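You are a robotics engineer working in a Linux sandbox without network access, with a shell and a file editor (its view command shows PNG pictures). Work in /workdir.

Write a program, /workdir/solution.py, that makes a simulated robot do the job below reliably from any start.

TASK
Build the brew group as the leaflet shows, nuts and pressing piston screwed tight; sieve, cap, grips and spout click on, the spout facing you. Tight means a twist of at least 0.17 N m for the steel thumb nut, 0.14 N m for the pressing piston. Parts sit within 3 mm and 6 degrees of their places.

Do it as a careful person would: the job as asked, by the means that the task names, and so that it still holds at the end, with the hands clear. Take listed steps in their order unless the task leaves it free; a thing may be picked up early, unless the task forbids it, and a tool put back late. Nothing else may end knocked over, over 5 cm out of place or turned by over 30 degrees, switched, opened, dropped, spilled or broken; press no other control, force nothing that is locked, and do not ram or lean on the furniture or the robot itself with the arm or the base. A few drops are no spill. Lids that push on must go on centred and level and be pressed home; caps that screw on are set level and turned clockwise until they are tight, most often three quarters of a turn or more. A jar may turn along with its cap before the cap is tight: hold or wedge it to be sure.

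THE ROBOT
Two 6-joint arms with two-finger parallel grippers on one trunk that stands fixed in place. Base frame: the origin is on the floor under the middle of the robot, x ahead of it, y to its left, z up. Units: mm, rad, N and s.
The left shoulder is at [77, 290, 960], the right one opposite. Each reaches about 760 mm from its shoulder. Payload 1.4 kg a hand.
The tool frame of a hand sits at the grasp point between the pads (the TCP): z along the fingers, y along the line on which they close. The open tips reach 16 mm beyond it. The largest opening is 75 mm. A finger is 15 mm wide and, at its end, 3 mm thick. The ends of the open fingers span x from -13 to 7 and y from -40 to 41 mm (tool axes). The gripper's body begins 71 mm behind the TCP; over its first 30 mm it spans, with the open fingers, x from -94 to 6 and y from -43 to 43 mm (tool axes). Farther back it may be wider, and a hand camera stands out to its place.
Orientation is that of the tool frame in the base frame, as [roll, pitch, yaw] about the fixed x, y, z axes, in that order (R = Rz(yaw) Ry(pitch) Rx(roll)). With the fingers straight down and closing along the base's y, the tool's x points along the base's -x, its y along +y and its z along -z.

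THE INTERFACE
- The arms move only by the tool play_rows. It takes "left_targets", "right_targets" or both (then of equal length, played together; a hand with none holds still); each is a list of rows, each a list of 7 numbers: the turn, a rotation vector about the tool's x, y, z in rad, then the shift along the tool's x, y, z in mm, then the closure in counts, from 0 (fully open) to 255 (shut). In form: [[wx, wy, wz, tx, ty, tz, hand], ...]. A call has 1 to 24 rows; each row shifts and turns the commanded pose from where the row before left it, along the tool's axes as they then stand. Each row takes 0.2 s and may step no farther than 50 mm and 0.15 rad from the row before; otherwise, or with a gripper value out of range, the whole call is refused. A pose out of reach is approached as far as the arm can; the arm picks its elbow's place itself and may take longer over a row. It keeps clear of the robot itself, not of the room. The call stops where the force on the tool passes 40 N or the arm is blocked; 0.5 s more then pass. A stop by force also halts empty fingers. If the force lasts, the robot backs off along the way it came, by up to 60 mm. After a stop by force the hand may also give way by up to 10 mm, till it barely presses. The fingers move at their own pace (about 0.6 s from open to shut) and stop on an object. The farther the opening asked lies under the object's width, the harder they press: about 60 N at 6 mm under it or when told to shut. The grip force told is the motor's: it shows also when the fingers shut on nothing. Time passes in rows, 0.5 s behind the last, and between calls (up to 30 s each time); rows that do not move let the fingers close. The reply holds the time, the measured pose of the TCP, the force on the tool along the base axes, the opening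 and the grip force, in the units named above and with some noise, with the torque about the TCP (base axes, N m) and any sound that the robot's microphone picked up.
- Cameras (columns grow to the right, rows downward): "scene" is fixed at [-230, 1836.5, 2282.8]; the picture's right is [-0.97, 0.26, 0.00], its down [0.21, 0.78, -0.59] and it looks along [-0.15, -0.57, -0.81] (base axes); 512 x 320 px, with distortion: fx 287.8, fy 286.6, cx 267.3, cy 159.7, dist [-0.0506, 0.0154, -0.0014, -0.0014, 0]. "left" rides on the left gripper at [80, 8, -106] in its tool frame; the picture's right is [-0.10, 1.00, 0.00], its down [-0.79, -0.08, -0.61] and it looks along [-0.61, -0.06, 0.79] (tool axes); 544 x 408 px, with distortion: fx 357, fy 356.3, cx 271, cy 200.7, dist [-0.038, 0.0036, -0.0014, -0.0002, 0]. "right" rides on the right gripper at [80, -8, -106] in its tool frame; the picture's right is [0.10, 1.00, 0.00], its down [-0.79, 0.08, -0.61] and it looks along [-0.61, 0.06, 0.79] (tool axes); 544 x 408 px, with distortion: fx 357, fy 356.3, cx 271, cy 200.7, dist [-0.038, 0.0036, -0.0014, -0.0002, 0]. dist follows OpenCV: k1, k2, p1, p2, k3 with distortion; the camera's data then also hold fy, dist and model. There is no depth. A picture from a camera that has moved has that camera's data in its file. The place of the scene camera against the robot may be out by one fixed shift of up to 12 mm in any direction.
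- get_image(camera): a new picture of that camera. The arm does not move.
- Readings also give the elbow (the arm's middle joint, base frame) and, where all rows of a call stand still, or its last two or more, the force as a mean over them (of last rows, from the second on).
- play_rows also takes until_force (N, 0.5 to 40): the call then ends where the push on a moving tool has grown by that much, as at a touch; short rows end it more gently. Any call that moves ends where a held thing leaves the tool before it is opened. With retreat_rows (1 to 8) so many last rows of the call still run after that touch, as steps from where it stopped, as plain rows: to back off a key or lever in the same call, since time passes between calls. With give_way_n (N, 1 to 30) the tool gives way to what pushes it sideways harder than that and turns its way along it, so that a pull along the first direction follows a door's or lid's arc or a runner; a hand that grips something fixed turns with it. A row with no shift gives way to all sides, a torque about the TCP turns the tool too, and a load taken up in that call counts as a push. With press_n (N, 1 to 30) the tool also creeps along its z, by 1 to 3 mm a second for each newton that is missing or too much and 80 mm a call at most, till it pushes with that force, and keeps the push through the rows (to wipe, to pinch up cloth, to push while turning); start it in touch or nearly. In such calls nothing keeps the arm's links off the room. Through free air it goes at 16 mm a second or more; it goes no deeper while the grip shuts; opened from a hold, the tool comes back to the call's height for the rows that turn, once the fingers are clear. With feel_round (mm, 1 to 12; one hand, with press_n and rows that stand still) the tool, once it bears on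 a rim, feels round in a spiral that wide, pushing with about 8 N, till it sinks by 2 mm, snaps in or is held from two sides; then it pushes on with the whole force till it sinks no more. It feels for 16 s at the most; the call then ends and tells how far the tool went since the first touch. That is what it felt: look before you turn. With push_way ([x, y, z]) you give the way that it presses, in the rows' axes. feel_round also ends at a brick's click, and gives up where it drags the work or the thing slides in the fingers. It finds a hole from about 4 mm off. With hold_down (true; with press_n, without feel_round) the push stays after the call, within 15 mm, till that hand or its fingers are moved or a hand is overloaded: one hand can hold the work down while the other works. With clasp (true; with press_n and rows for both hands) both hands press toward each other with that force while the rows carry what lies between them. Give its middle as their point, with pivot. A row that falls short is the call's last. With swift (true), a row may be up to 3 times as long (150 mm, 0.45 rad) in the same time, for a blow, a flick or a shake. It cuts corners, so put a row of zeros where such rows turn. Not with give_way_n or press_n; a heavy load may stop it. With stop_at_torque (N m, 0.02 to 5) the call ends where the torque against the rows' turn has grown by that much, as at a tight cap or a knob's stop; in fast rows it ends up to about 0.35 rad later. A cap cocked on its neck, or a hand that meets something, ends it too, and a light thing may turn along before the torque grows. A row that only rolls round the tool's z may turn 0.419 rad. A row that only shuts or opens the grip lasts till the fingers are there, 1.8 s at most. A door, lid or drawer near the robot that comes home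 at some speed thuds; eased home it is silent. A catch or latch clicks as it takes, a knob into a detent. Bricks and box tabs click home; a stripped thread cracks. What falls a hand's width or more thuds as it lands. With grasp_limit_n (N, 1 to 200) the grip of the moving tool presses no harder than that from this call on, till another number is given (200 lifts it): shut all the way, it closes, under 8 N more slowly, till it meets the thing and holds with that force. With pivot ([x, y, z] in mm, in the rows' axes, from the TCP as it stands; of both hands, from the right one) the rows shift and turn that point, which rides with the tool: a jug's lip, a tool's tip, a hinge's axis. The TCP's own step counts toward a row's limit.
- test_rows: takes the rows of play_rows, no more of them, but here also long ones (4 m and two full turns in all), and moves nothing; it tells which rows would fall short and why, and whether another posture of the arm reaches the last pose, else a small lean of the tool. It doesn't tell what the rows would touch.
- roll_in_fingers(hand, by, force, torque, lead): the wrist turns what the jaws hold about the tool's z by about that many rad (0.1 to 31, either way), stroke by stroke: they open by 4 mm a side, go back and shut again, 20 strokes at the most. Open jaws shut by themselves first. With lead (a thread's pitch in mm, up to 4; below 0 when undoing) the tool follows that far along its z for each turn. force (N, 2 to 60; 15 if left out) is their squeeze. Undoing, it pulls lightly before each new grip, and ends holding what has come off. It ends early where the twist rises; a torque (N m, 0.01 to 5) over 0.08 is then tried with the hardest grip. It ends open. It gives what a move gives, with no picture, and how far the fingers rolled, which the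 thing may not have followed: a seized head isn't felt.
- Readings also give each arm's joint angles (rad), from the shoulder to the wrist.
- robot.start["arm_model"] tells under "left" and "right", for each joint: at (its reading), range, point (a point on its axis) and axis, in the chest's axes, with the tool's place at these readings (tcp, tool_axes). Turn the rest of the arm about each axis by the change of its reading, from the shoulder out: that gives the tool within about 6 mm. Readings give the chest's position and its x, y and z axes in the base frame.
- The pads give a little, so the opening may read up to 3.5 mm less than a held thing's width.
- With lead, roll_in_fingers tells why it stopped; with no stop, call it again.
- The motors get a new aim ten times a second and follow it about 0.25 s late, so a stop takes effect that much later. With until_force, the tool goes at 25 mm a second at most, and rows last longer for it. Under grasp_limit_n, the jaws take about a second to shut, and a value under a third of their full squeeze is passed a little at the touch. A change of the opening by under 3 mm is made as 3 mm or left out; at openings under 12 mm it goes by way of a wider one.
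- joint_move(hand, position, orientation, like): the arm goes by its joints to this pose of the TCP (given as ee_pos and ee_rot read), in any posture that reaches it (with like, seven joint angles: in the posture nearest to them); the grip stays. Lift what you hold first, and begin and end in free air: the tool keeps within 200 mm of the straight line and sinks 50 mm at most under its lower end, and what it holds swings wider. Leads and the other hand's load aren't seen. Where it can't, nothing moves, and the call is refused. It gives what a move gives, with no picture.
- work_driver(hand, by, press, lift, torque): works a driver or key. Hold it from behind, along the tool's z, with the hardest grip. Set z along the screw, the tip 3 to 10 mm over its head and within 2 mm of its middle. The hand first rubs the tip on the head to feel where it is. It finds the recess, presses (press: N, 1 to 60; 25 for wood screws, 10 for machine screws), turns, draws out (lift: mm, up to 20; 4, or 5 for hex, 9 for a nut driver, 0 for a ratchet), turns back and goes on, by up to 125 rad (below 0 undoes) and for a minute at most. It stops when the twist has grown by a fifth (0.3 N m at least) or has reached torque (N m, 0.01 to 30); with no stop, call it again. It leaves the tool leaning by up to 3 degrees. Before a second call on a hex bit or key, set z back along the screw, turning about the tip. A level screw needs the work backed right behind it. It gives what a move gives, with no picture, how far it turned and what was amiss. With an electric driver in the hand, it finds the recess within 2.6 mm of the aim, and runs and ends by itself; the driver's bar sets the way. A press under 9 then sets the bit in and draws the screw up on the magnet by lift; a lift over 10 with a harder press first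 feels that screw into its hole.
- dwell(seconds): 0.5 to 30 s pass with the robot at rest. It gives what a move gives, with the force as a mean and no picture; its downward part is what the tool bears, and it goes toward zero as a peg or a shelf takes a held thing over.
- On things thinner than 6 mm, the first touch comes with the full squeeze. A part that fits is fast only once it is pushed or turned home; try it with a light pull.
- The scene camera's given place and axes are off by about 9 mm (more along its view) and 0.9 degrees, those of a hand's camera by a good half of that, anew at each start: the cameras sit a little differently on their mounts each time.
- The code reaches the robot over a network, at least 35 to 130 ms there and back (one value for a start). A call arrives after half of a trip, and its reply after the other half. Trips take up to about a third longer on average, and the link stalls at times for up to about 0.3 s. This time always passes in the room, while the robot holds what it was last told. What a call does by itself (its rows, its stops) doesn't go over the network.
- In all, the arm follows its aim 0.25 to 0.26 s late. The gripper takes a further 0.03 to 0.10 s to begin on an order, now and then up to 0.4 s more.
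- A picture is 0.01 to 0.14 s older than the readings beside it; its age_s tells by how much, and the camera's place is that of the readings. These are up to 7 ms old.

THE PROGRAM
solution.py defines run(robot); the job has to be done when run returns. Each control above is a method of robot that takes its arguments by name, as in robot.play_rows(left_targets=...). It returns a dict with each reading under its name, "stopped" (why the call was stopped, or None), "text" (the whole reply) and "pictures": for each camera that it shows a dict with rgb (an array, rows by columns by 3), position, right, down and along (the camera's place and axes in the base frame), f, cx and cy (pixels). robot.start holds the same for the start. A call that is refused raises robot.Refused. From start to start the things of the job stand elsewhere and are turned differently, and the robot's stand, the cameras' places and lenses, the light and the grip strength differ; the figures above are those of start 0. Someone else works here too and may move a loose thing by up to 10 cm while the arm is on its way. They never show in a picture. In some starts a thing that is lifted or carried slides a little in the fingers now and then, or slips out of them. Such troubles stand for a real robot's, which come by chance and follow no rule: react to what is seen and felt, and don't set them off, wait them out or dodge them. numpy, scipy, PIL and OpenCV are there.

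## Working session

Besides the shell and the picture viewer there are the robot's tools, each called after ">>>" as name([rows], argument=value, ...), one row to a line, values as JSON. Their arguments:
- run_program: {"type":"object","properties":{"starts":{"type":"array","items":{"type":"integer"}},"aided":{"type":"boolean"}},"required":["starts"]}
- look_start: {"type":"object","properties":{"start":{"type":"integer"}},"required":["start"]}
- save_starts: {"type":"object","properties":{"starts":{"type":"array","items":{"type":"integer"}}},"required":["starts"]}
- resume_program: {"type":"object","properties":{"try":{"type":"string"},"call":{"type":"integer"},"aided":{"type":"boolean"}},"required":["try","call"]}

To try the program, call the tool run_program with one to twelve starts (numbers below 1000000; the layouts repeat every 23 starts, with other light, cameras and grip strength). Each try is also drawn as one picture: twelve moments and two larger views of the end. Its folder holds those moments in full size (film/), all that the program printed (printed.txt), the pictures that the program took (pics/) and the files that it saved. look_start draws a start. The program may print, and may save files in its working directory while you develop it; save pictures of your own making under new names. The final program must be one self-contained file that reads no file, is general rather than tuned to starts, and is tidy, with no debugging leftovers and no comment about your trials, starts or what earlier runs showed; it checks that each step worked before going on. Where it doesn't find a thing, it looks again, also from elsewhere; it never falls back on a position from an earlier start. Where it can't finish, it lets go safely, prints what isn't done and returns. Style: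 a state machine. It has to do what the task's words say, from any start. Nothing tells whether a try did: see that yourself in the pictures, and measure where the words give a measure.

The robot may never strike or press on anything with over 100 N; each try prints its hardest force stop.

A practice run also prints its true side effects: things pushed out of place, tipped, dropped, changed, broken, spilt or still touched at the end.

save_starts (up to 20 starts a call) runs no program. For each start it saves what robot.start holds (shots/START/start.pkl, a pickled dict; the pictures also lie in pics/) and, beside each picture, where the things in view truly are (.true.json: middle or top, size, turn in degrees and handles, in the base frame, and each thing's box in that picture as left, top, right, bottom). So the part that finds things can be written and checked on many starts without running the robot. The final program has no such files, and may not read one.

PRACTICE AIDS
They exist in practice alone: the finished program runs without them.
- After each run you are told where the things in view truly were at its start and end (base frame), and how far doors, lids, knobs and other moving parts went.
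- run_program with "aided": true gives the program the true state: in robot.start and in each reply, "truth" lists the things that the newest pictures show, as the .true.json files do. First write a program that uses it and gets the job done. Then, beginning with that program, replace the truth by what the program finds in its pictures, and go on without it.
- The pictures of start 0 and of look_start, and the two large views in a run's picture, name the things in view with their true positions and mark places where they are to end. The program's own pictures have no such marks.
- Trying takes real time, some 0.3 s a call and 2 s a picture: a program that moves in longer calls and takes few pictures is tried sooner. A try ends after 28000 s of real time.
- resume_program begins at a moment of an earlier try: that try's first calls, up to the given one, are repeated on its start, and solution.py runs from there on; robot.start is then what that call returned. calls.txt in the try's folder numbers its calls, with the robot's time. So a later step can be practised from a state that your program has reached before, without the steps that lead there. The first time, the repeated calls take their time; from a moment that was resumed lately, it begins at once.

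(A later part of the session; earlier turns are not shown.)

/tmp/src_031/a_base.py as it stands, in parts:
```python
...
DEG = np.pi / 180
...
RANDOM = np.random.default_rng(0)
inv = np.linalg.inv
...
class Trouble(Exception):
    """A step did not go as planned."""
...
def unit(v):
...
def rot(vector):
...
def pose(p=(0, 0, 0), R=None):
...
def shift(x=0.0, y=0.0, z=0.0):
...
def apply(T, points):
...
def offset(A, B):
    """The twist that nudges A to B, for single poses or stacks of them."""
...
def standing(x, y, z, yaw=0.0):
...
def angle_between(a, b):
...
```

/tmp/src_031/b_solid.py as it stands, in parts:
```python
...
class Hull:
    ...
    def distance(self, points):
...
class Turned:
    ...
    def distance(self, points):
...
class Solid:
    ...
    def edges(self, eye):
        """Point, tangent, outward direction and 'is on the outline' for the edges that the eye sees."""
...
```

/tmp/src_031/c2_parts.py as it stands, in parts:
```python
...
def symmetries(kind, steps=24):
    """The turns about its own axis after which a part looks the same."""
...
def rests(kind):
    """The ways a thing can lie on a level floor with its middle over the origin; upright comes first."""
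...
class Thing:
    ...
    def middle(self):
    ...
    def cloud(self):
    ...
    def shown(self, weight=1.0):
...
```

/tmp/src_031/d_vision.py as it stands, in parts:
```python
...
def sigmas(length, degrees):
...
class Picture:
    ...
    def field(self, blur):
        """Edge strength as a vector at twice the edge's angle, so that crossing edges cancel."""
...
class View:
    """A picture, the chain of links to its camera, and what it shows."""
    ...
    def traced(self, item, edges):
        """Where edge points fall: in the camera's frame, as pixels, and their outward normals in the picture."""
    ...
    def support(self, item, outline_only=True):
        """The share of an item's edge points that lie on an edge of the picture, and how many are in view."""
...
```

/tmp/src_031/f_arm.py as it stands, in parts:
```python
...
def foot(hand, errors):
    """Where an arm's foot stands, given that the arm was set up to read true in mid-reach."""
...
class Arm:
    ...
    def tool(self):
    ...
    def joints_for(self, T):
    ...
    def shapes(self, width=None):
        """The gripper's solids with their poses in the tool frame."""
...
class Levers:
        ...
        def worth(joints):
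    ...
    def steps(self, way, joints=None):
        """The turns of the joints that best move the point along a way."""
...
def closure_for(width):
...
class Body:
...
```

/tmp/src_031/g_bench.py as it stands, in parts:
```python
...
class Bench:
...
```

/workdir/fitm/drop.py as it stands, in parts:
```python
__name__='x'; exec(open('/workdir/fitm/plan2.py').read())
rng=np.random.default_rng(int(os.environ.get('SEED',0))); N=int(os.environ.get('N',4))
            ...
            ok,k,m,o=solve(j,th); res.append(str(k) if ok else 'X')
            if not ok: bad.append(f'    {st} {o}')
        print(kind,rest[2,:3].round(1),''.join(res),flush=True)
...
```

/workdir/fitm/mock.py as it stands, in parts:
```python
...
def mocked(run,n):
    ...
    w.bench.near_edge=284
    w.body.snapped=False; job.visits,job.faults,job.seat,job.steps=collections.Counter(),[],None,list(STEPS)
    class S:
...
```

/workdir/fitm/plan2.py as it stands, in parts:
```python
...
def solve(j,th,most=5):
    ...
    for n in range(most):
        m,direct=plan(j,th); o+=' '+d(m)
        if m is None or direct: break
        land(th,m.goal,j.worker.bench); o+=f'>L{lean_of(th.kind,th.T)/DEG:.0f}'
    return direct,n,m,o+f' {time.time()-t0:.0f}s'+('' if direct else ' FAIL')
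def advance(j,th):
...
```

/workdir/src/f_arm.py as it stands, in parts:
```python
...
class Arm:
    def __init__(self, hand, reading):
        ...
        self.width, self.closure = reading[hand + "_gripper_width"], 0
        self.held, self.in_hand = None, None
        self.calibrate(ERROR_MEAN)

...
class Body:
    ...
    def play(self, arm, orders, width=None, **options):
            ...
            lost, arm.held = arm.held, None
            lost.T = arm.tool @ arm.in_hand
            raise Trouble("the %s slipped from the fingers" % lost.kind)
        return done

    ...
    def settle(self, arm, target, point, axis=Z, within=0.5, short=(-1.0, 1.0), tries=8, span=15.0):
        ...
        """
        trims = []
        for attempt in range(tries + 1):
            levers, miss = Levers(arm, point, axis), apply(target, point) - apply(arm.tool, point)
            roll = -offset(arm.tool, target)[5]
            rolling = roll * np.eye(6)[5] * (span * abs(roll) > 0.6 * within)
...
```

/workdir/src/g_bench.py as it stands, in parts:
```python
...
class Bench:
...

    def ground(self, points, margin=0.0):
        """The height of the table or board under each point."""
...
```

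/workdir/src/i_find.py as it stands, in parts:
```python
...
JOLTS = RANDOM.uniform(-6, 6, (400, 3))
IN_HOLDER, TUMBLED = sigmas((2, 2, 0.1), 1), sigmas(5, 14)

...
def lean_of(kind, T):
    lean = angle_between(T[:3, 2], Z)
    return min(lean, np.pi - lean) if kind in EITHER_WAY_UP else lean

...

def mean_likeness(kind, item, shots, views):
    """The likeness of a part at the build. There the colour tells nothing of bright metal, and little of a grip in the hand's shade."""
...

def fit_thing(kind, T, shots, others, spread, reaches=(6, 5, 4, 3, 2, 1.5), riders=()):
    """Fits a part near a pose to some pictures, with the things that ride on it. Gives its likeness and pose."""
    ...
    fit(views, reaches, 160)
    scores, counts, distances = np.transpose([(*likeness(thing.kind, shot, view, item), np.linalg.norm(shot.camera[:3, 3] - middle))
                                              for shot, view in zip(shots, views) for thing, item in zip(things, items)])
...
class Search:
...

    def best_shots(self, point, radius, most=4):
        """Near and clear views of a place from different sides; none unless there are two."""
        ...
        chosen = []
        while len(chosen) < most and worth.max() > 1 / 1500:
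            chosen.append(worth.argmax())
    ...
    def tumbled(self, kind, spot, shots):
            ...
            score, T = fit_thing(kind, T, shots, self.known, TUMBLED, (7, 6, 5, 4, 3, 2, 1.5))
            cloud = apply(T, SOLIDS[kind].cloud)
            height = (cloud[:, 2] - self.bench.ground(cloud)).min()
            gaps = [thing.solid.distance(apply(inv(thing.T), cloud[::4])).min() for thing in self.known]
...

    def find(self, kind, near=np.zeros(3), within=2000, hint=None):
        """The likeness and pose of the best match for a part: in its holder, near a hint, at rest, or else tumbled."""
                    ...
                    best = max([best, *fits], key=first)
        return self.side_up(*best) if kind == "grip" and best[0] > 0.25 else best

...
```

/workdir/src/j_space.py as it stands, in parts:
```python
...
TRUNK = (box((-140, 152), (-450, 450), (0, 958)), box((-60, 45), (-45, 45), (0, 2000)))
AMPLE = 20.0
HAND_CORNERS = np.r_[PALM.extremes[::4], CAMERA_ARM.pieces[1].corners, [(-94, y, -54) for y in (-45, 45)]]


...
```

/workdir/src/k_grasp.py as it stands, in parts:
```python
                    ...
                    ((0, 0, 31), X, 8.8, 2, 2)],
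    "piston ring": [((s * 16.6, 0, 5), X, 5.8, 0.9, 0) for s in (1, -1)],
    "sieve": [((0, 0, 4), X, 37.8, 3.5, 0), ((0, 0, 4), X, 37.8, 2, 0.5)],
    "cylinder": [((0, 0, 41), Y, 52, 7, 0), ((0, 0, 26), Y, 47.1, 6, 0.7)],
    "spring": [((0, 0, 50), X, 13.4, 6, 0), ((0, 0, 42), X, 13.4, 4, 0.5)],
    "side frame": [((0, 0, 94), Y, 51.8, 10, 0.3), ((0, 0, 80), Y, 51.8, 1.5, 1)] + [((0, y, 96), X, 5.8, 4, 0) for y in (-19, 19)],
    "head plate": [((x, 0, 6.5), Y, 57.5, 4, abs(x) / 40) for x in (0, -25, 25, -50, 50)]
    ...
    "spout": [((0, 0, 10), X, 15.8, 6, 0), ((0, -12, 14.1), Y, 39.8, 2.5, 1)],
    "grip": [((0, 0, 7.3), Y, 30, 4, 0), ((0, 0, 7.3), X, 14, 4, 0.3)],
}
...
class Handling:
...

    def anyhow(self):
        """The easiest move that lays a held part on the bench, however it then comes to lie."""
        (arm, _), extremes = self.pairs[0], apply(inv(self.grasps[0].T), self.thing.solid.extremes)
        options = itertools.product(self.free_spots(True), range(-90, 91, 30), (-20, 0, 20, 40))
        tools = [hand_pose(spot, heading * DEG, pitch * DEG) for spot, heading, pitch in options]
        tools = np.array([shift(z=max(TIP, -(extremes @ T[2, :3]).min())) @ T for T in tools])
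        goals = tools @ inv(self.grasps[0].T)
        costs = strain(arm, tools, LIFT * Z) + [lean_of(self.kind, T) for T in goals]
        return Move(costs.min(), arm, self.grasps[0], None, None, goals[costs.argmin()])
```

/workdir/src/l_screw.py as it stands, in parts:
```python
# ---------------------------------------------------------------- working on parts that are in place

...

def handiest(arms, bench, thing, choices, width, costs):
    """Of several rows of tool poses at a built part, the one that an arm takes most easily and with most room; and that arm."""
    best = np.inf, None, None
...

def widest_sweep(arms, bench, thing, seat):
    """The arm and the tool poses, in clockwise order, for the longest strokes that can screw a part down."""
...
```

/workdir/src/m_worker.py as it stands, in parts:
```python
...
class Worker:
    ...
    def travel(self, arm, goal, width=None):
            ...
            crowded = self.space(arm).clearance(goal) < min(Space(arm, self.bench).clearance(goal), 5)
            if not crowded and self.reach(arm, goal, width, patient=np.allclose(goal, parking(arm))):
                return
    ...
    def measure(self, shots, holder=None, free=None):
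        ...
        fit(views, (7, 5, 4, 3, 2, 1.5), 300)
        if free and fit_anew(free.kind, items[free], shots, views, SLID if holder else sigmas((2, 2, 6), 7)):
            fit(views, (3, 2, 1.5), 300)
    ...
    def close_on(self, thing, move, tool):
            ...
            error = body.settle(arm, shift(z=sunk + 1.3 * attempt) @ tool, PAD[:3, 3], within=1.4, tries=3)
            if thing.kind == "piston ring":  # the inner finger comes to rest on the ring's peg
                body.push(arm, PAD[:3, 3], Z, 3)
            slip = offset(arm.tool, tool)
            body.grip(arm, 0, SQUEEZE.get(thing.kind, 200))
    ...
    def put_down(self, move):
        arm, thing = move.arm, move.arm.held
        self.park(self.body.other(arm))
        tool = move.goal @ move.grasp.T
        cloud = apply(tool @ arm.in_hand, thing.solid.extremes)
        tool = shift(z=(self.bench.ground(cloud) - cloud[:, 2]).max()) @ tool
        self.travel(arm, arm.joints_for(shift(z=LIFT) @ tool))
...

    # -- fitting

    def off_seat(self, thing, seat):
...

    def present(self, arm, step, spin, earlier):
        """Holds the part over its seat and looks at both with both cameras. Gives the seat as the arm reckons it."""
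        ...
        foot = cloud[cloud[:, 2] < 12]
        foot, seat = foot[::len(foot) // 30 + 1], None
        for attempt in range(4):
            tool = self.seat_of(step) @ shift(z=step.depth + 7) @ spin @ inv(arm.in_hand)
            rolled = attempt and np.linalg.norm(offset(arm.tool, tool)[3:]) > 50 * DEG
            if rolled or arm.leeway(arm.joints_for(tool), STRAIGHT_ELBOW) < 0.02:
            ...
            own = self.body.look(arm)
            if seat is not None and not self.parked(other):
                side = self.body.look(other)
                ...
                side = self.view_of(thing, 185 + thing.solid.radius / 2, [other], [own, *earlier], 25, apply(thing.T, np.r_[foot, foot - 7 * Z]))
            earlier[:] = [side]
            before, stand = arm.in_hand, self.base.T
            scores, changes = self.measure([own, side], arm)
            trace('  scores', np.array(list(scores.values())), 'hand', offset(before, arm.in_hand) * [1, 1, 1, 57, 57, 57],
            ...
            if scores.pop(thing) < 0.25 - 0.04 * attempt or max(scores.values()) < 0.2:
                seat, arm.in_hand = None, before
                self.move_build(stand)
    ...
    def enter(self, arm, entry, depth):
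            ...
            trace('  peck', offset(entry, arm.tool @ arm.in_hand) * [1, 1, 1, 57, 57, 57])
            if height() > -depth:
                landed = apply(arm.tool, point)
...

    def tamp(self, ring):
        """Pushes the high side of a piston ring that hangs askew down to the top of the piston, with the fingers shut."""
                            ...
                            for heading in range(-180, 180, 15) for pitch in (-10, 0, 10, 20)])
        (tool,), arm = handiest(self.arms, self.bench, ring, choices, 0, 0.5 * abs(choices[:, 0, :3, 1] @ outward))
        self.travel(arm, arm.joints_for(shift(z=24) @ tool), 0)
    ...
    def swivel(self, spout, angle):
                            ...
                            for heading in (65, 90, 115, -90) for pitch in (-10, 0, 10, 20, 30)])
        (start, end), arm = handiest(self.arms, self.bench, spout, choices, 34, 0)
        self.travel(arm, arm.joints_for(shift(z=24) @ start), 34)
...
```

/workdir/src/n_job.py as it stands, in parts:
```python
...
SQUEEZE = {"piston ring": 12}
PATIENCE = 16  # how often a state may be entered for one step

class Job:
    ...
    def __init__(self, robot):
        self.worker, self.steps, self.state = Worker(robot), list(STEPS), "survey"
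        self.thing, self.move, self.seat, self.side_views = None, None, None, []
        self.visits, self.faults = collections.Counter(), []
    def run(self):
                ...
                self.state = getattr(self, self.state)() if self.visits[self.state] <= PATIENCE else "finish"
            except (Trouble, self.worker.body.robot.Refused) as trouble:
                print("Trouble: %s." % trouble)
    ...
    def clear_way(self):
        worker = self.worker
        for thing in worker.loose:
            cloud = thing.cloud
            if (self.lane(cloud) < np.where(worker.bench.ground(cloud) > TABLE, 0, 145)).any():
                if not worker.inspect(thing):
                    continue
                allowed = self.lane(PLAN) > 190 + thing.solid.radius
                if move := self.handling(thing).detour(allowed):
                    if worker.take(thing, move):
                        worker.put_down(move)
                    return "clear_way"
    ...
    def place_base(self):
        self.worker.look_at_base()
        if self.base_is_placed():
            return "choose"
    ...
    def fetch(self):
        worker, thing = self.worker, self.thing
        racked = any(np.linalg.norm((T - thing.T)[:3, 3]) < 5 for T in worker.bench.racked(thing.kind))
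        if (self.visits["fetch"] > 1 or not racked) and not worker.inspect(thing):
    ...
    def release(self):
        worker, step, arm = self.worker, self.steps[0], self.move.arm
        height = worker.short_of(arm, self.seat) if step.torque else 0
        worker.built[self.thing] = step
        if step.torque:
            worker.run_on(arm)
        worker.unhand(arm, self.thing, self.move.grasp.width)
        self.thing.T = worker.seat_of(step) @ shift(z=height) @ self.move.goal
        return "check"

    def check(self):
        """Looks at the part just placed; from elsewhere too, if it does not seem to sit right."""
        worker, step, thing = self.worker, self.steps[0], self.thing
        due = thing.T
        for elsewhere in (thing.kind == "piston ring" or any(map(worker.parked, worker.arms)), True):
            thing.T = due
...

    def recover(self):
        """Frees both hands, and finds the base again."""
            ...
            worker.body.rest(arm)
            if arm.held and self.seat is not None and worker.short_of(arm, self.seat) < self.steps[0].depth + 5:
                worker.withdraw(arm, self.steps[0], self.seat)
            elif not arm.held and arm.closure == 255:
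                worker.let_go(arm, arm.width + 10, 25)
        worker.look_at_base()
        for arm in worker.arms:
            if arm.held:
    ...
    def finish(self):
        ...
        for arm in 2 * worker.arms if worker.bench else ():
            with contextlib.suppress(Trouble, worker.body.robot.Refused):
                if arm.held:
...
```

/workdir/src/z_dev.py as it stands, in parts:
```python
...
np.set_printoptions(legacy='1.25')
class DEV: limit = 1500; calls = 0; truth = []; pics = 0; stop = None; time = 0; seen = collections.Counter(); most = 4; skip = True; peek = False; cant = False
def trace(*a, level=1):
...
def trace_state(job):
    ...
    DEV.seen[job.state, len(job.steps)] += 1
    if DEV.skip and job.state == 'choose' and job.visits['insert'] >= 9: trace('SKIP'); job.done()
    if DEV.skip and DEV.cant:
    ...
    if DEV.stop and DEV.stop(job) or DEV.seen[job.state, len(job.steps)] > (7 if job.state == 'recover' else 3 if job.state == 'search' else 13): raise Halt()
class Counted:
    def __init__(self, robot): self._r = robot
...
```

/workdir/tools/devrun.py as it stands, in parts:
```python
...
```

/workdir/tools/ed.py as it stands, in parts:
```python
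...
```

View /workdir/pics/a.png

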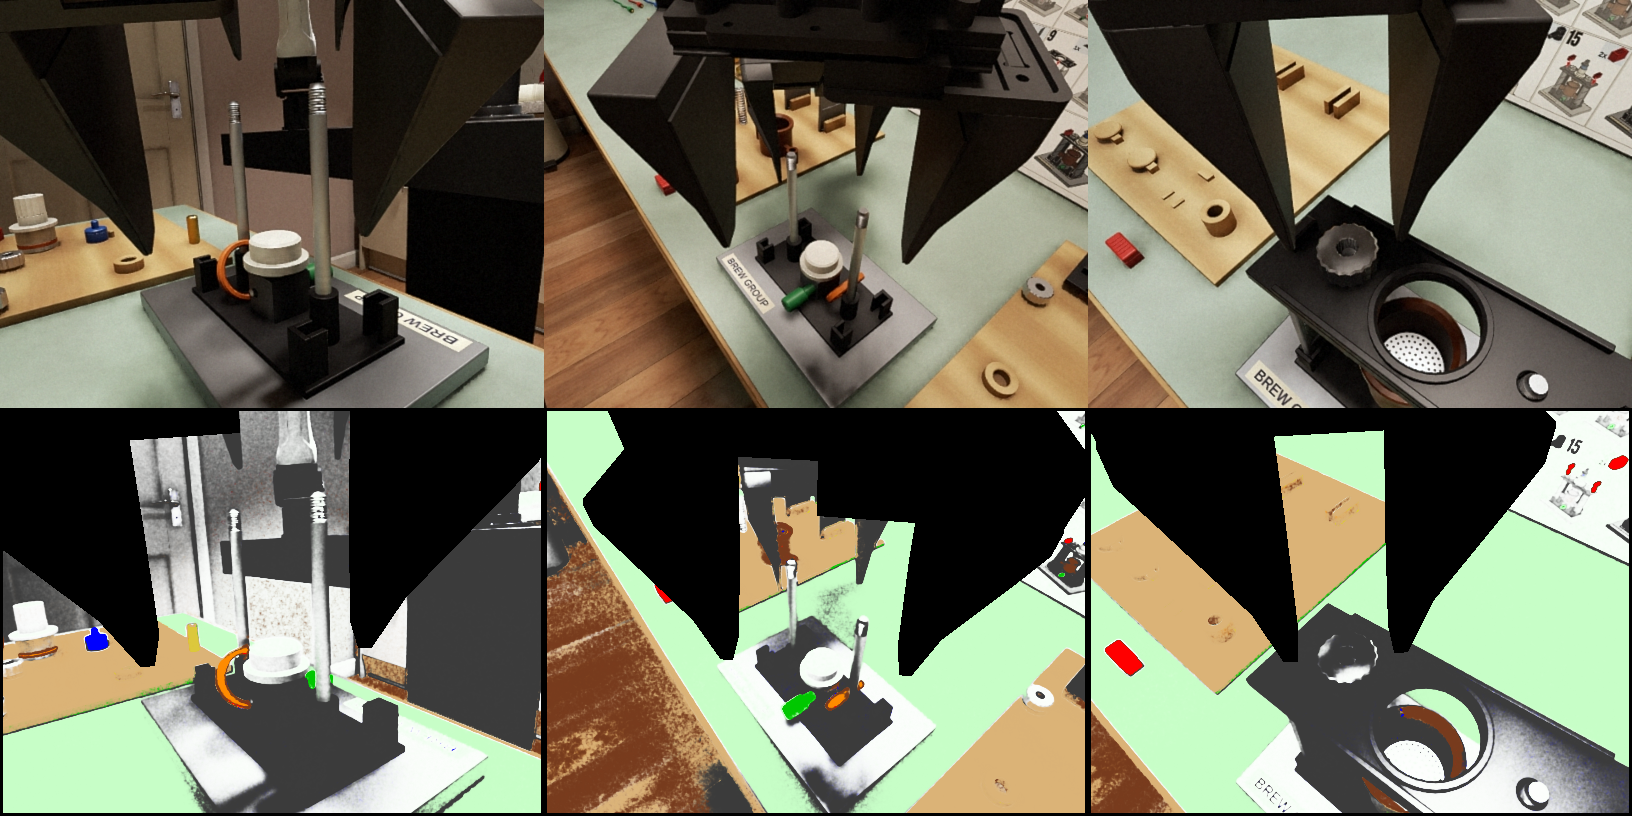

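```bash
cd /workdir && cat > /tmp/e1.py <<'E'
exec(open('/workdir/tools/ed.py').read())
# 1. present
sub('m_','patient=np.allclose(goal, parking(arm))):','patient=bool(other.held) or np.allclose(goal, parking(arm))):')
sub('m_','foot, seat = foot[::len(foot) // 30 + 1], None','foot, seat, aimed = foot[::len(foot) // 30 + 1], None, False')
sub('m_','rolled = attempt and np','rolled = seat is not None and np')
sub('m_','if seat is not None and not self.parked(other):','if aimed and not self.parked(other):')
sub('m_','''            earlier[:] = [side]
            before, stand = arm.in_hand, self.base.T
''','''            earlier[:], seat, aimed = [side], None, True
            if self.parked(arm):  # it had to make way
                continue
            before, stand = arm.in_hand, self.base.T
''')
sub('m_','seat, arm.in_hand = None, before','aimed, arm.in_hand = False, before')
sub('f_','''        trims = []
        for attempt in range(tries + 1):''','''        trims = []
        if np.linalg.norm((target - arm.tool)[:3, 3]) > 60:
            raise Trouble("the %s hand has not got to its place" % arm.hand)
        for attempt in range(tries + 1):''')
sub('f_','''            lost.T = arm.tool @ arm.in_hand
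''','''            lost.T = arm.tool @ arm.in_hand
            lost.T = shift(z=BOARD_TOP - lost.cloud[:, 2].min()) @ lost.T
''')
# 2. ring
sub('g_','''    def ground(self''','''    def in_rack(self, thing):
        return any(np.linalg.norm((T - thing.T)[:3, 3]) < 5 for T in self.racked(thing.kind))

    def ground(self''')
sub('m_','''  # the inner finger comes to rest on the ring's peg
                body.push(arm, PAD[:3, 3], Z, 3)
''','''  # the fingers feel for the ring's peg, or else for the floor
                body.push(arm, PAD[:3, 3], Z, 3)
                if not self.bench.in_rack(thing):
                    body.settle(arm, shift(z=(arm.tool - tool)[2, 3] + 2.8) @ tool, PAD[:3, 3], Z, 1.4, (-0.6, 0.5), 3)
''')
sub('m_','if thing.kind == "piston ring":  # the fingers','if thing.kind == "piston ring" and lean_of(thing.kind, thing.T) < 5 * DEG:  # the fingers')
sub('m_','''if thing.kind == "piston ring" and lean_of(thing.kind, thing.T) < 5 * DEG:  # the fingers feel for the ring's peg, or else for the floor
                body.push(arm, PAD[:3, 3], Z, 3)''','''if thing.kind == "piston ring" and lean_of(thing.kind, thing.T) < 7 * DEG:
                body.push(arm, PAD[:3, 3], Z, 3)  # the fingers feel for the ring's peg, or else for the floor''')
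sub('m_','            if height() > -depth:','            if 0 < depth > -height():')
sub('m_','            if 0 < depth > -height():','            if depth > 0 and height() > -depth:')
sub('m_','SLID if holder else sigmas((2, 2, 6), 7)):','SLID if holder else sigmas((2, 2, 6), 11 if free.kind == "piston ring" else 7)):')
cut('n_','        due = thing.T\n','    def tamp(','''        due, ring = thing.T, thing.kind == "piston ring"
        for look, enough in enumerate((0.36, 0.36, 0.3)):
            thing.T = due
            shots = worker.fresh_views(thing) if look or ring or any(map(worker.parked, worker.arms)) else worker.glances()
            score, twist = worker.misfit(thing, shots)
            there = score > enough and (twist[2] > -2.5 or thing.kind == "spring")
            tilt = np.linalg.norm(twist[3:5 if thing.kind == "spout" else 6])
            if there and twist[2] < 2.2 + step.proud * bool(step.torque) and np.linalg.norm(twist[:2]) < 2.5 and tilt < 5 * DEG:
                if step.press and not worker.body.snapped:
                    return "regrip" if self.visits["regrip"] < 6 else self.put_up_with("has not clicked")
                return "screw" if step.torque else "face" if thing.kind == "spout" else "done"
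            if there and (look or ring and tilt > 9 * DEG):
                remedy = "tamp" if ring else "regrip"
                return remedy if self.visits[remedy] < 7 else self.put_up_with("does not sit right")
        del worker.built[thing]
        return "fetch"

''')
# 3. recover
cut('n_','        worker = self.worker\n        for arm in worker.arms:\n            worker.body.rest','        worker.look_at_base()\n        for arm','''        worker = self.worker
        for arm in worker.arms:
            worker.body.rest(arm)
            if arm.held and self.over_seat(arm):
                worker.withdraw(arm, self.steps[0], worker.seat_of(self.steps[0]) @ self.move.goal if self.seat is None else self.seat)
            elif not arm.held and arm.closure == 255:
                if self.over_seat(arm):  # the part may have dropped in
                    self.take_as_built(self.steps[0].proud * bool(self.steps[0].torque))
                worker.let_go(arm, arm.width + 10, 25)
''')
sub('n_','''        height = worker.short_of(arm, self.seat) if step.torque else 0
        worker.built[self.thing] = step
        if step.torque:
            worker.run_on(arm)
        worker.unhand(arm, self.thing, self.move.grasp.width)
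        self.thing.T = worker.seat_of(step) @ shift(z=height) @ self.move.goal
        return "check"
''','''        height = worker.short_of(arm, self.seat) if step.torque else 0
        if step.torque:
            worker.run_on(arm)
        worker.unhand(arm, self.thing, self.move.grasp.width)
        self.take_as_built(height)
        return "check"

    def take_as_built(self, height):
        self.worker.built[self.thing] = self.steps[0]
        self.thing.T = self.worker.seat_of(self.steps[0]) @ shift(z=height) @ self.move.goal
''')
E
python3 /tmp/e1.py; sed -n 1,140p src/b_solid.py | grep -n "grain\|spacing" ; grep -n "grain\|spacing" src/b_solid.py | tail; grep -n "snapped" src/*.py
```

```text
3:def spread(length, spacing):
5:    count = max(1, int(length / spacing + 0.637))
18:    def creases(self, spacing):
28:            rows += [[a + s * way, unit(way), n1, n2] for s in spread(np.linalg.norm(way), spacing)]
31:    def surface(self, spacing):
39:            grid = np.array(list(itertools.product(spread(size[0], spacing), spread(size[1], spacing), [0])))
75:    def along(self, spacing):
78:                         for s in spread(np.linalg.norm(way), spacing) if a[0] + s * way[0] > 0.01])
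80:    def creases(self, spacing):
84:                angles = 2 * np.pi * spread(2 * np.pi * a[0], min(spacing, a[0] / 2.1))
89:    def surface(self, spacing):
91:        for row in self.along(spacing):
92:            angles = 2 * np.pi * spread(2 * np.pi * row[0], spacing)
89:    def surface(self, spacing):
91:        for row in self.along(spacing):
92:            angles = 2 * np.pi * spread(2 * np.pi * row[0], spacing)
151:def drawn(corners, normal, spacing=1.5):
155:                     for s in spread(np.linalg.norm(b - a), spacing)])
169:    def __init__(self, pieces, marks=(), spacing=1.2, grain=3.0):
171:        rows = np.concatenate([piece.creases(spacing) for piece in pieces])
176:        self.flanks = [(piece, piece.along(spacing)) for piece in pieces if isinstance(piece, Turned)]
178:        faces = np.concatenate([piece.surface(grain) for piece in pieces])
182:        self.cloud = cloud[np.unique((cloud / grain).round(), axis=0, return_index=True)[1]]
src/f_arm.py:189:        self.snapped = False
src/f_arm.py:207:            self.snapped = sound != "pop"
src/m_worker.py:479:            if body.snapped if step.press else self.short_of(arm, seat) < step.proud + (1.5 if force < 10 else 3):
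src/m_worker.py:483:        return self.short_of(arm, seat) < (step.depth - 2.5 if step.press else step.proud + 6) or bool(step.press and body.snapped)
src/n_job.py:102:            self.side_views, worker.body.snapped = [], False
src/n_job.py:142:                if step.press and not worker.body.snapped:
```

```bash
cd /workdir && cat > /tmp/e2.py <<'E'
exec(open('/workdir/tools/ed.py').read())
cut('n_','            if arm.held and self.over_seat(arm):','                worker.let_go(arm, arm.width + 10, 25)','''            if arm.held and self.seat is not None and worker.short_of(arm, self.seat) < self.steps[0].depth + 5:
                worker.withdraw(arm, self.steps[0], self.seat)
            elif not arm.held and arm.closure == 255:
                if self.lost_over_seat(arm):
                    self.take_as_built(self.steps[0].proud * bool(self.steps[0].torque))
''')
sub('n_','''    def recover(self):''','''    def lost_over_seat(self, arm):
        """Whether the step's part has left a hand where it may have dropped into its seat."""
        if not (self.direct and arm is self.move.arm and self.thing in self.worker.loose):
            return False
        return np.linalg.norm(offset(self.worker.seat_of(self.steps[0]), arm.tool @ arm.in_hand)[:2]) < 10

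    def recover(self):''')
sub('f_','self.held, self.in_hand = None, None','self.held, self.in_hand = None, np.eye(4)')
sub('n_','self.thing, self.move, self.seat, self.side_views = None, None, None, []','self.thing, self.move, self.direct, self.seat, self.side_views = None, None, False, None, []')
cut('n_','        racked = any(','    def present(','''        self.seat, self.side_views, self.direct = None, [], False
        if (self.visits["fetch"] > 1 or not worker.bench.in_rack(thing)) and not worker.inspect(thing):
            return "search"
        handling = self.handling(thing)
        self.move, self.direct = handling.next_move()
        if self.move and not self.direct and self.visits["lay_down"] % 3 == 2:
            self.move = handling.anyhow() or self.move
        trace_move(self.move, self.direct)
        if self.move is None or len(thing.misses) > 4 * (1 + self.visits["shove"]):
            return "shove"
        if not worker.take(thing, self.move):
            return "fetch"
        worker.body.snapped = False
        return "present" if self.direct else "lay_down"

    def lay_down(self):
        self.worker.put_down(self.move)
        return "fetch"

    def shove(self):
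        self.worker.shove(self.thing)
        return "fetch"

''')
sub('n_','PATIENCE = 16','PATIENCE = 20')
# holds
sub('k_','''"piston ring": [((s * 16.6, 0, 5), X, 5.8, 0.9, 0) for s in (1, -1)],''','''"piston ring": [((s * 16.6, 0, 5), X, 5.8, 0.9, 0) for s in (1, -1)] + [((-17.4, 0, 3), Z, 6, 1.5, 2)],''')
sub('k_','''    "cylinder": [((0, 0, 41), Y, 52, 7, 0), ((0, 0, 26), Y, 47.1, 6, 0.7)],''','''    "cylinder": [((0, 0, 41), Y, 52, 7, 0), ((0, 0, 26), Y, 47.1, 6, 0.7)]
    + [((0, 0, 41), unit(X + s * Y), 52, 5, 2.5) for s in (0, 0.45, -0.45)]
    + [((0, 0, 24), unit(X + s * Y), 47.1, 5, 2.5) for s in (1, -1)],''')
sub('k_','''((0, 0, 7.3), X, 14, 4, 0.3)],''','''((0, 0, 7.3), X, 14, 4, 0.3), ((0, 0, 7.3), Z, 14.6, 4, 0.5)],''')
cut('k_','    def anyhow(self):',None,'''    def anyhow(self):
        """The move that lets a part drop as nearly upright and from as low as can be, however it then comes to lie; or None."""
        angles = itertools.product(self.free_spots(True), range(-180, 180, 30), range(-70, 71, 10))
        tools = np.array([hand_pose(spot, heading * DEG, pitch * DEG) for spot, heading, pitch in angles]).reshape(-1, 4, 4)
        lowest, options = (HAND_ROOM - HAND_CORNERS @ tools[:, 2, :3].T).max(0, initial=TIP), []
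        for arm, g in self.pairs:
            under = -(apply(inv(self.grasps[g].T), self.thing.solid.extremes) @ tools[:, 2, :3].T).min(0)
            fall, raised = (lowest - under).clip(0), tools.copy()
            raised[:, 2, 3] += under + fall
            goals = raised @ inv(self.grasps[g].T)
            costs = strain(arm, raised, LIFT * Z) / 2 + 5 * lean_of(self.kind, goals) + (fall / 25) ** 2
            options += [(costs[k] + self.picks.strain[arm][g].min() / 2, arm, g, goals[k]) for k in np.argsort(costs)[:8]]

        def surcharge(k):
            _, arm, g, goal = options[k]
            gap = tightness(self.spaces[arm], goal @ self.grasps[g].T, LIFT * Z, self.grasps[g].width + 16)
            return self.picks.best(arm, g)[0] - self.picks.strain[arm][g].min() + 2 * max(3 - gap, 0)

        cost, k = cheapest(np.array([option[0] for option in options]), surcharge, most=None)
        return None if k is None else self.picks.move(cost, *options[k][1:])


''')
sub('j_','AMPLE = 20.0\n','AMPLE = 20.0\nHAND_ROOM = 10.0  # how far the gripper\'s body stays over the bench as it lets a part go\n')
sub('i_','''    lean = angle_between(T[:3, 2], Z)
    return min(lean, np.pi - lean) if kind in EITHER_WAY_UP else lean''','''    upright = T[..., 2, 2].clip(-1, 1)
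    return np.arccos(abs(upright) if kind in EITHER_WAY_UP else upright)''')
sub('m_','''        cloud = apply(tool @ arm.in_hand, thing.solid.extremes)
''','''        cloud = np.r_[apply(tool @ arm.in_hand, thing.solid.extremes), apply(tool, HAND_CORNERS) - 4 * Z]
''')
sub('m_','''    # -- fitting
''','''    def shove(self, thing):
        """Pushes a part that cannot be picked up toward more room, with the fingers shut."""
        (start, end), arm = handiest(self.arms, self.bench, thing, *shoves(Space(self.arms[0], self.bench, thing), thing))
        self.travel(arm, arm.joints_for(shift(z=24) @ start), 0)
        self.body.line(arm, start, 7)
        self.body.settle(arm, start, TIP * Z, within=2.5, tries=2)
        self.body.line(arm, end, 5)
        trace('  shove', arm.hand, start[:3, 3], end[:3, 3], arm.tool[:3, 3])
        self.let_go(arm, 0, 30)

    # -- fitting
''')
sub('l_s','def handiest(arms, bench, thing, choices, width, costs):','def handiest(arms, bench, thing, choices, costs=0, width=0):')
sub('l_s','tool poses at a built part','tool poses at a part')
sub('m_','choices, 0, 0.5 * abs','choices, 0.5 * abs')
sub('m_','choices, 34, 0)','choices, width=34)')
sub('l_s','working on parts that are in place','working on parts where they are')
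sub('l_s','''def widest_sweep''','''def shoves(space, thing):
    """Pairs of tool poses between which the shut fingers push a part some way, and what each costs."""
    bench, cloud, choices, costs = space.bench, thing.cloud, [], []
    for angle in range(0, 360, 30):
        way = rot(angle * DEG * Z) @ X
        track = (cloud[::3] + np.outer((12, 24, 36), way)[:, None]).reshape(-1, 3)
        room = min(space.tree.query(track)[0].min(), on_plan(bench.room, track).min() - 10)
        if room > 1 and (bench.ground(track) - track[:, 2]).max() < 3:
            tips = thing.middle + np.outer(np.linspace(-16, 30, 6) + ((cloud - thing.middle) @ way).min(), way)
            tips[:, 2] = max(bench.ground(tips, 8).max() + 2, min(cloud[:, 2].min() + 6, thing.middle[2]))
            for heading, pitch in itertools.product(range(-180, 180, 45), (-20, 0, 20, 40)):
                choices.append([hand_pose(tip, heading * DEG, pitch * DEG) @ shift(z=-TIP) for tip in tips[[0, -1]]])
                free = min(space.gap(solid, choices[-1][0] @ T, cloud) for solid, T in space.arm.shapes(0)) > 2
                costs.append(RANDOM.uniform(0, 1) + bench.uneven(cloud + 30 * way, 15) - min(room, 20) / 10 if free else np.inf)
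    return np.reshape(choices, (-1, 2, 4, 4)), np.array(costs)


def widest_sweep''')
# perched parts
sub('i_','''IN_HOLDER, TUMBLED =''','''PERCHES = {"base": list(itertools.product((-69, -23, 23, 69), (-44, 0, 44), [10.2])), "head plate": [(x, 0, 6.4) for x in (-48, 0, 48)]}
ROUND_A_PERCH = 1.5 * np.array(list(itertools.product(range(-16, 17), range(-16, 17), [0])))
IN_HOLDER, TUMBLED =''')
sub('i_','''def mean_likeness(kind''','''def edge_likeness(kind, shot, view, item):
    return view.support(item, False)


def mean_likeness(kind''')
sub('i_','reaches=(6, 5, 4, 3, 2, 1.5), riders=()):','reaches=(6, 5, 4, 3, 2, 1.5), riders=(), measure=likeness):')
sub('i_','(*likeness(thing.kind, shot, view, item), np.linalg','(*measure(thing.kind, shot, view, item), np.linalg')
cut('i_','''            cloud = apply(T, SOLIDS[kind].cloud)
            height =''','    def find(','''            yield score - 0.05 - 0.3 * self.unsupported(kind, T), T

    def unsupported(self, kind, T):
        """Whether a part in this pose would hover, or be sunk into something."""
        cloud = apply(T, SOLIDS[kind].cloud)
        gaps = [thing.solid.distance(apply(inv(thing.T), cloud[::4])).min() for thing in self.known]
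        return abs(min((cloud[:, 2] - self.bench.ground(cloud)).min(), *gaps)) > 4

    def unexplained(self, shot):
        """A view of only those edges in a picture that no known thing accounts for."""
        view, known = shot.view([thing.shown() for thing in self.known]), np.zeros_like(shot.free)
        for item in view.shown[:len(self.known)]:
            columns, rows = view.traced(item, view.edges(item, 5000))[1].round().astype(int).T
            known[rows, columns] = 1
        picture = copy.copy(shot.picture)
        picture.fields = {0: shot.picture.field(0) * (shot.free > cv2.dilate(known, np.ones((5, 5))))[..., None]}
        return View(picture, view.camera)

    def perched(self, kind, near, within):
        """Fits for a part that has fallen on the base or the head plate. A grey one shows there only by its edges."""
        grey, unexplained, starts = PAINT[kind][0] in ("light", "dark"), functools.cache(self.unexplained), []
        for spot in [apply(thing.T, point) for thing in self.known for point in np.array(PERCHES.get(thing.kind, []))]:
            shots = self.best_shots(spot, 30, reach=2500) if np.linalg.norm((spot - near)[:2]) < within + 30 else []
            for rest in rests(kind) if shots else ():
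                for yaw in np.arange(0, 360 / len(symmetries(kind)) if abs(rest[2, 2]) > 0.99 else 360, 15):
                    T = standing(*spot, yaw * DEG) @ rest
                    score, move = best_move(Thing(kind, T).shown(), [unexplained(shot) for shot in shots], ROUND_A_PERCH)
                    starts.append((score * (grey or self.evidence(apply(T, probes(kind)) + move, shots).mean()), pose(move) @ T, shots))
        for _, T, shots in heapq.nlargest(6, starts, first):
            score, T = fit_thing(kind, T, shots, self.known, TUMBLED, measure=edge_likeness if grey else likeness)
            trace('   perched', kind, _, score, Thing(kind, T).middle, lean_of(kind, T) / DEG, self.unsupported(kind, T), level=2)
            yield score - (0.15 if grey else 0.05) - 0.3 * self.unsupported(kind, T), T

''')
sub('i_','def best_shots(self, point, radius, most=4):','def best_shots(self, point, radius, reach=1500):')
sub('i_','while len(chosen) < most and worth.max() > 1 / 1500:','while len(chosen) < 4 and worth.max() > 1 / reach:')
sub('i_','''        return self.side_up(*best) if''','''        if best[0] < FOUND and hint is not None:
            best = max([best, *self.perched(kind, near, within)], key=first)
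        return self.side_up(*best) if''')
E
python3 /tmp/e2.py; grep -n "best_shots(" src/*.py | cut -c1-160; grep -n "angle_between" src/*.py | grep -v "trace\|z_dev"; grep -n "def pose\|def shift\|def turn\|def apply" -A6 src/a_base.py
```

```text
src/i_find.py:177:    def best_shots(self, point, radius, reach=1500):
src/i_find.py:281:            shots = self.best_shots(spot, 30, reach=2500) if np.linalg.norm((spot - near)[:2]) < within + 30 else []
src/i_find.py:298:            shots = self.best_shots(middle, solid.radius)
src/i_find.py:303:        if hint is not None and best[0] < 0.55 and (shots := self.best_shots(apply(hint, solid.middle), solid.radius)):
src/i_find.py:307:                if best[0] < enough + 0.05 and (shots := self.best_shots(spot + solid.radius / 3 * Z, solid.radius)):
src/i_find.py:318:        shots = self.best_shots(apply(T, middle), SOLIDS["grip"].radius)
src/a_base.py:91:def angle_between(a, b):
src/a_base.py:100:    return rot(unit(axis) * angle_between(a, b))
52:def pose(p=(0, 0, 0), R=None):
53-    T = np.eye(4)
54-    T[:3, 3] = p
55-    if R is not None:
56-        T[:3, :3] = R
57-    return T
58-
--
60:def shift(x=0.0, y=0.0, z=0.0):
61-    return pose((x, y, z))
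62-
63-
64:def turn(axis, angle):
65-    return pose(R=rot(np.asarray(axis) * angle))
66-
67-
68:def apply(T, points):
69-    return np.asarray(points) @ T[:3, :3].T + T[:3, 3]
70-
71-
72-def nudge(T, twist):
73-    """T moved by a shift and a turn along its own axes."""
74-    return T @ pose(twist[:3], rot(twist[3:]))
```

```bash
cd /workdir && cat > /tmp/e3.py <<'E'
exec(open('/workdir/tools/ed.py').read())
sub('i_','if best[0] < FOUND and hint is not None:','if best[0] < FOUND and kind != "base":')
sub('m_','''        arm, thing = move.arm, move.arm.held
''','''        if move is None:
            raise Trouble("there is no place to lay a part down")
        arm, thing = move.arm, move.arm.held
''')
sub('n_','except (Trouble, self.worker.body.robot.Refused) as trouble:','except (Trouble, ValueError, self.worker.body.robot.Refused) as trouble:')
sub('n_','contextlib.suppress(Trouble, worker.body.robot.Refused)','contextlib.suppress(Trouble, ValueError, worker.body.robot.Refused)')
s=open('/workdir/fitm/plan2.py').read()
s=s.replace("m,direct=plan(j,th); o+=' '+d(m)","m,direct=plan(j,th)\n        if m and not direct and n%3==2:\n            m=j.handling(th).anyhow() or m; c=Thing(th.kind,m.goal).cloud; o+=f' ANY(lean {lean_of(th.kind,m.goal)/DEG:.0f} fall {(c[:,2]-j.worker.bench.ground(c)).min():.0f})'\n        o+=' '+d(m)")
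open('/workdir/fitm/plan2.py','w').write(s)
s=open('/workdir/fitm/drop.py').read().replace("if not ok: bad","if not ok or 'ANY' in o: bad").replace('b[:170]','b[:260]')
open('/workdir/fitm/drop.py','w').write(s)
E
python3 /tmp/e3.py; (N=2 timeout 240 python3 fitm/drop.py cylinder ring > /tmp/d1.txt 2>&1 &) ; N=2 timeout 240 python3 fitm/drop.py sieve plate grip > /tmp/d2.txt 2>&1; cat /tmp/d1.txt /tmp/d2.txt
```

```text
piston ring [-0.  0.  1.] 00
piston ring [0.9 0.4 0. ] 11
cylinder [-0.  0.  1.] 00
cylinder [ 0.  0. -1.] 4X
    15 cylinde [505, 20] L180: 27.1l p0/0 w47+20>L180 26.8l p0/0 w47+20>L180 ANY(lean 80 fall 8) 8.1l p40/60 w47+20>L130 4.1l p41/60 w52+20>L0 0.3l p10/10 w52+20 19s
cylinder [ 0.4 -0.9  0.1] 11
cylinder [0.4 0.9 0.1] 11
cylinder [ 0.  -1.   0.1] 11
cylinder [ 0.7 -0.2 -0.6] 11
cylinder [ 0.7  0.2 -0.6] 1X
    18 cylinde [395, 252] L130: NONE 4s FAIL
spring [-0.  0.  1.] 00
spring [-0.3  1.   0. ] 10
sieve [-0.  0.  1.] 00
sieve [ 0.  0. -1.] 44
    15 sieve [479, 283] L180: 26.7l p0/10 w38+20>L180 26.7l p0/10 w38+20>L180 ANY(lean 100 fall 2) 10.4l p30/50 w38+20>L90 2.3r p20/40 w38+20>L0 1.4r p10/10 w38+20 44s
sieve [0.9 0.3 0. ] 11
head plate [-0.  0.  1.] 00
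head plate [ 0.  0. -1.] 12
head plate [ 0. -1.  0.] XX
    14 head pl [544, -208] L90: NONE 2s FAIL
head plate [-1.  0.  0.] XX
    14 head pl [583, -196] L90: NONE 4s FAIL
grip [-0.  0.  1.] 01
grip [-1.  0.  0.] 11
grip [ 0.  0. -1.] 32
```

```bash
cd /workdir && cat > /tmp/e4.py <<'E'
exec(open('/workdir/tools/ed.py').read())
cut('z_',"    if DEV.skip and job.state == 'choose'",'class Counted:','''    began = DEV.began.setdefault(len(job.steps), DEV.calls) if job.state == 'fetch' else DEV.began.get(len(job.steps), DEV.calls)
    stuck = DEV.calls - began > DEV.most or DEV.seen['search', len(job.steps)] > DEV.searches or DEV.seen['recover', len(job.steps)] > 7 or job.state == 'finish'
    if DEV.skip and job.steps and stuck and job.state in ('fetch', 'search', 'finish', 'choose') and not any(a.held for a in job.worker.arms):
        trace('SKIP')
        if job.steps[0].kind == 'head plate': raise Halt()
        job.state = job.done()
        while job.steps and HOSTS.get(job.steps[0].kind, 'base') not in ['base'] + [t.kind for t in job.worker.built]: job.done()
        if not job.steps: raise Halt()
    elif job.steps and (DEV.calls - began > DEV.most + 120 or DEV.seen['search', len(job.steps)] > DEV.searches): raise Halt()
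    if DEV.stop and DEV.stop(job): raise Halt()
''')
sub('z_','most = 4; skip = True;','most = 450; searches = 3; began = {}; skip = False;')
E
python3 /tmp/e4.py; cat > solution.py <<'E'
exec(open('/workdir/tools/devrun.py').read())
# practice only: lets each part go once on its way, to exercise the recovery
def run(robot):
    DEV.limit = 4500; DEV.skip = True; DEV.most = 260; DEV.searches = 1
    rng = np.random.default_rng(int(os.getcwd().split('start')[-1]))
    def hook(job):
        body = job.worker.body; inner = body.robot
        class Dropper:
            def __getattr__(self, name): return getattr(inner, name)
            def play_rows(self, **kw):
                key = next(k for k in kw if k.endswith('targets')); arm = body.arms[key.split('_')[0]]; th = arm.held; rows = kw[key]
                if th is not None and th is job.thing:
                    n = th.__dict__.setdefault('fuse', int(rng.integers(2, 6) if rng.random() < 0.2 else rng.integers(8, 30)))
                    th.fuse -= len(rows)
                    if n > 0 >= th.fuse:
                        still = [[0.0] * 7] * 3; wide = closure_for(arm.width + 7)
                        kw[key] = rows[:min(n, 20)] + [r[:6] + [wide] for r in (rows[min(n, 20):][:2] + still)[:3]] + [[0.0] * 6 + [255]]
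                        trace('  LETGO', th.kind, job.state)
                        return {**inner.play_rows(**kw), 'stopped': 'practice drop'}
                return inner.play_rows(**kw)
        body.robot = Dropper()
        Job.screw = lambda self: 'done'
        job.run()
    dev_run(robot, hook=hook)
E
sed -i 's/^    w.body.snapped=False; job.visits/    w.body.snapped=False; job.direct=False; job.visits/' fitm/mock.py; timeout 200 python3 fitm/mock.py 030_start23 2>&1 | grep -v "settle\|over\|peck" | tail -8; cat tools/s.py; python3 tools/build.py /tmp/b.py && python3 -m pyflakes /tmp/b.py 2>&1 | head; head -3 runs/031_start76/calls.txt | cut -c1-200
```

```text
 664 == choose  cpu 68 pics 123 t 949
 664 == face  cpu 68 pics 123 t 949
 668   misfit spout 0.6 [-0.0, 0.0, 0.0, 0.0, 0.0, 142.5] 
 674   swivel left 14.5 [-0.44, 0.13, -0.38, -0.45, -0.02, 0.21]
 676 == face  cpu 69 pics 125 t 967
 680   misfit spout 0.6 [-0.0, 0.0, 0.0, 0.0, -0.0, -0.0] 
 680 == finish  cpu 69 pics 127 t 974
The brew group is built.
import sys,re,glob
AB=dict(survey='S',search='SEARCH',clear_way='cw',place_base='b',fetch='f',present='p',insert='i',release='',check='',regrip='RG',screw='s',recover='REC',choose='',done='',finish='FIN')
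for f in sorted(glob.glob(f'/workdir/runs/{sys.argv[1]}*/out.txt'),key=lambda f:int(f.split('start')[-1].split('/')[0])):
    out=[]; cur=None; last=''; pe=0; tr=[]
    for l in open(f):
        m=re.match(r'\s*(\d+) == (\w+) (.*?) ?cpu',l)
        if m:
            if pe: out.append(str(pe)); pe=0
            if cur is None: out.append(f' {m[3].split()[-1][:4] if "piston" not in m[3] or "ring" in m[3] else m[3][:4]}@{m[1]}:' if m[3] else ' '); cur=1
            out.append(AB.get(m[2],m[2].upper())); last=l
            if m[2]=='done': cur=None
        elif ' peck ' in l: pe+=1
        elif 'SKIP' in l: out.append('SKIP'); cur=None
        elif 'Trouble' in l or 'Error' in l or l.startswith('The '): tr.append(l.strip()[:70])
    print(f.split('/')[-2][4:],''.join(out),pe or '','|',' '.join(last.split('cpu')[-1].split()[:3]),tr[:5])
3113 lines
python3.13: No module named pyflakes
1 0.8 s joint_move
2 3.4 s play_rows
3 4.2 s joint_move
```

```bash
cd /workdir && cat > /tmp/t5.py <<'E'
exec(open('/workdir/tools/devrun.py').read())
VERBOSE=2
# shove planning on the grip of start 80, and the perched search on start 76's pictures
j=ck('031_start80',1042); w=j.worker
for th in [t for t in w.loose if t.kind=='grip']:
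    t0=time.time(); m,d=j.handling(th).next_move(); trace_move(m,d)
    try:
        (a,b),arm=handiest(w.arms,w.bench,th,*shoves(Space(w.arms[0],w.bench,th),th)); print(th.middle,a[:3,3],b[:3,3],a[:3,2],arm.hand,time.time()-t0)
    except Trouble as e: print(e)
run='031_start76'
j=ck(run,310); w=j.worker
calls=[int(l.split()[0]) for l in open(f'/workdir/runs/{run}/calls.txt') if 'get_image' in l]
shots=run_shots(run,w.arms,[c for c in calls if 305<c<312][:2])
known=[t for t in w.bench.things if t.kind!='piston ring']
for kind in ('piston ring','thumb nut','sieve','spring','spout'):
    t0=time.time(); s=Search(w.bench,shots,known); s.seek(kind); r=max(s.perched(kind,w.base.middle,160),key=first); print(kind,r[0],time.time()-t0)
E
python3 /tmp/t5.py
```

```text
   0   plan seat 1.1 left pick10 put10 w30+20 [0. 0. 0.]
[499.35 537.16 748.13] [471.23 520.93 762.09] [511.06 543.93 762.09] [-0.  0. -1.] left 0.8428051471710205
   0   plan bench 13.3 right pick40 put30 w15+20 [526.  -7. 749.]
no hand gets at the grip
   0    perched piston ring 0.03 0.46 [378.7, 46.9, 771.3] 89.0 False
   0    perched piston ring 0.02 0.43 [379.3, 48.1, 771.1] 89.7 False
   0    perched piston ring 0.02 0.45 [378.0, 45.5, 771.5] 83.8 False
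   0    perched piston ring 0.02 0.35 [380.5, 51.9, 772.7] 87.1 False
   0    perched piston ring 0.02 0.36 [378.6, 49.6, 770.8] 85.8 False
   0    perched piston ring 0.02 0.35 [380.4, 51.8, 772.7] 87.3 False
piston ring 0.4123180122508379 2.300612449645996
   0    perched thumb nut 0.13 0.1 [440.3, 85.4, 763.6] 74.6 False
   0    perched thumb nut 0.1 0.15 [436.7, 78.9, 764.3] 85.3 False
   0    perched thumb nut 0.1 0.3 [314.6, 11.4, 763.3] 79.2 False
   0    perched thumb nut 0.09 0.28 [324.2, 12.9, 761.4] 81.4 False
   0    perched thumb nut 0.09 0.42 [315.1, 8.5, 763.3] 76.4 False
   0    perched thumb nut 0.09 0.11 [442.3, 88.3, 762.5] 92.1 False
thumb nut 0.26816064926630023 3.0955584049224854
   0    perched sieve 0.14 0.23 [311.6, 49.0, 772.1] 87.5 False
   0    perched sieve 0.14 0.22 [310.3, 48.0, 773.6] 92.0 True
   0    perched sieve 0.12 0.37 [378.5, 45.9, 770.4] 98.7 False
   0    perched sieve 0.11 0.24 [427.5, 107.4, 751.4] 4.9 True
   0    perched sieve 0.11 0.4 [381.3, 39.4, 767.9] 83.4 False
   0    perched sieve 0.11 0.16 [440.1, 95.1, 770.5] 84.1 False
sieve 0.25339259935758873 1.873319149017334
   0    perched spring 0.1 0.37 [321.2, 128.0, 757.7] 88.0 False
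   0    perched spring 0.1 0.37 [321.1, 128.1, 757.7] 88.0 False
   0    perched spring 0.09 0.33 [342.9, 81.3, 753.9] 89.2 False
   0    perched spring 0.09 0.28 [418.9, 114.8, 755.1] 87.9 False
   0    perched spring 0.09 0.34 [309.5, -1.5, 756.3] 86.0 False
   0    perched spring 0.09 0.38 [321.1, 118.0, 757.5] 88.0 False
spring 0.22680295706639006 1.558955430984497
   0    perched spout 0.11 0.24 [315.3, 73.0, 767.9] 89.1 False
   0    perched spout 0.1 0.22 [429.5, 117.6, 758.0] 135.9 False
   0    perched spout 0.1 0.16 [313.2, 69.1, 769.0] 91.2 False
   0    perched spout 0.1 0.25 [317.5, 80.9, 755.4] 82.6 False
   0    perched spout 0.1 0.27 [312.9, 62.6, 767.1] 95.0 False
   0    perched spout 0.1 0.12 [435.5, 75.0, 770.5] 89.4 False
spout 0.11573655113100309 15.655970335006714
```

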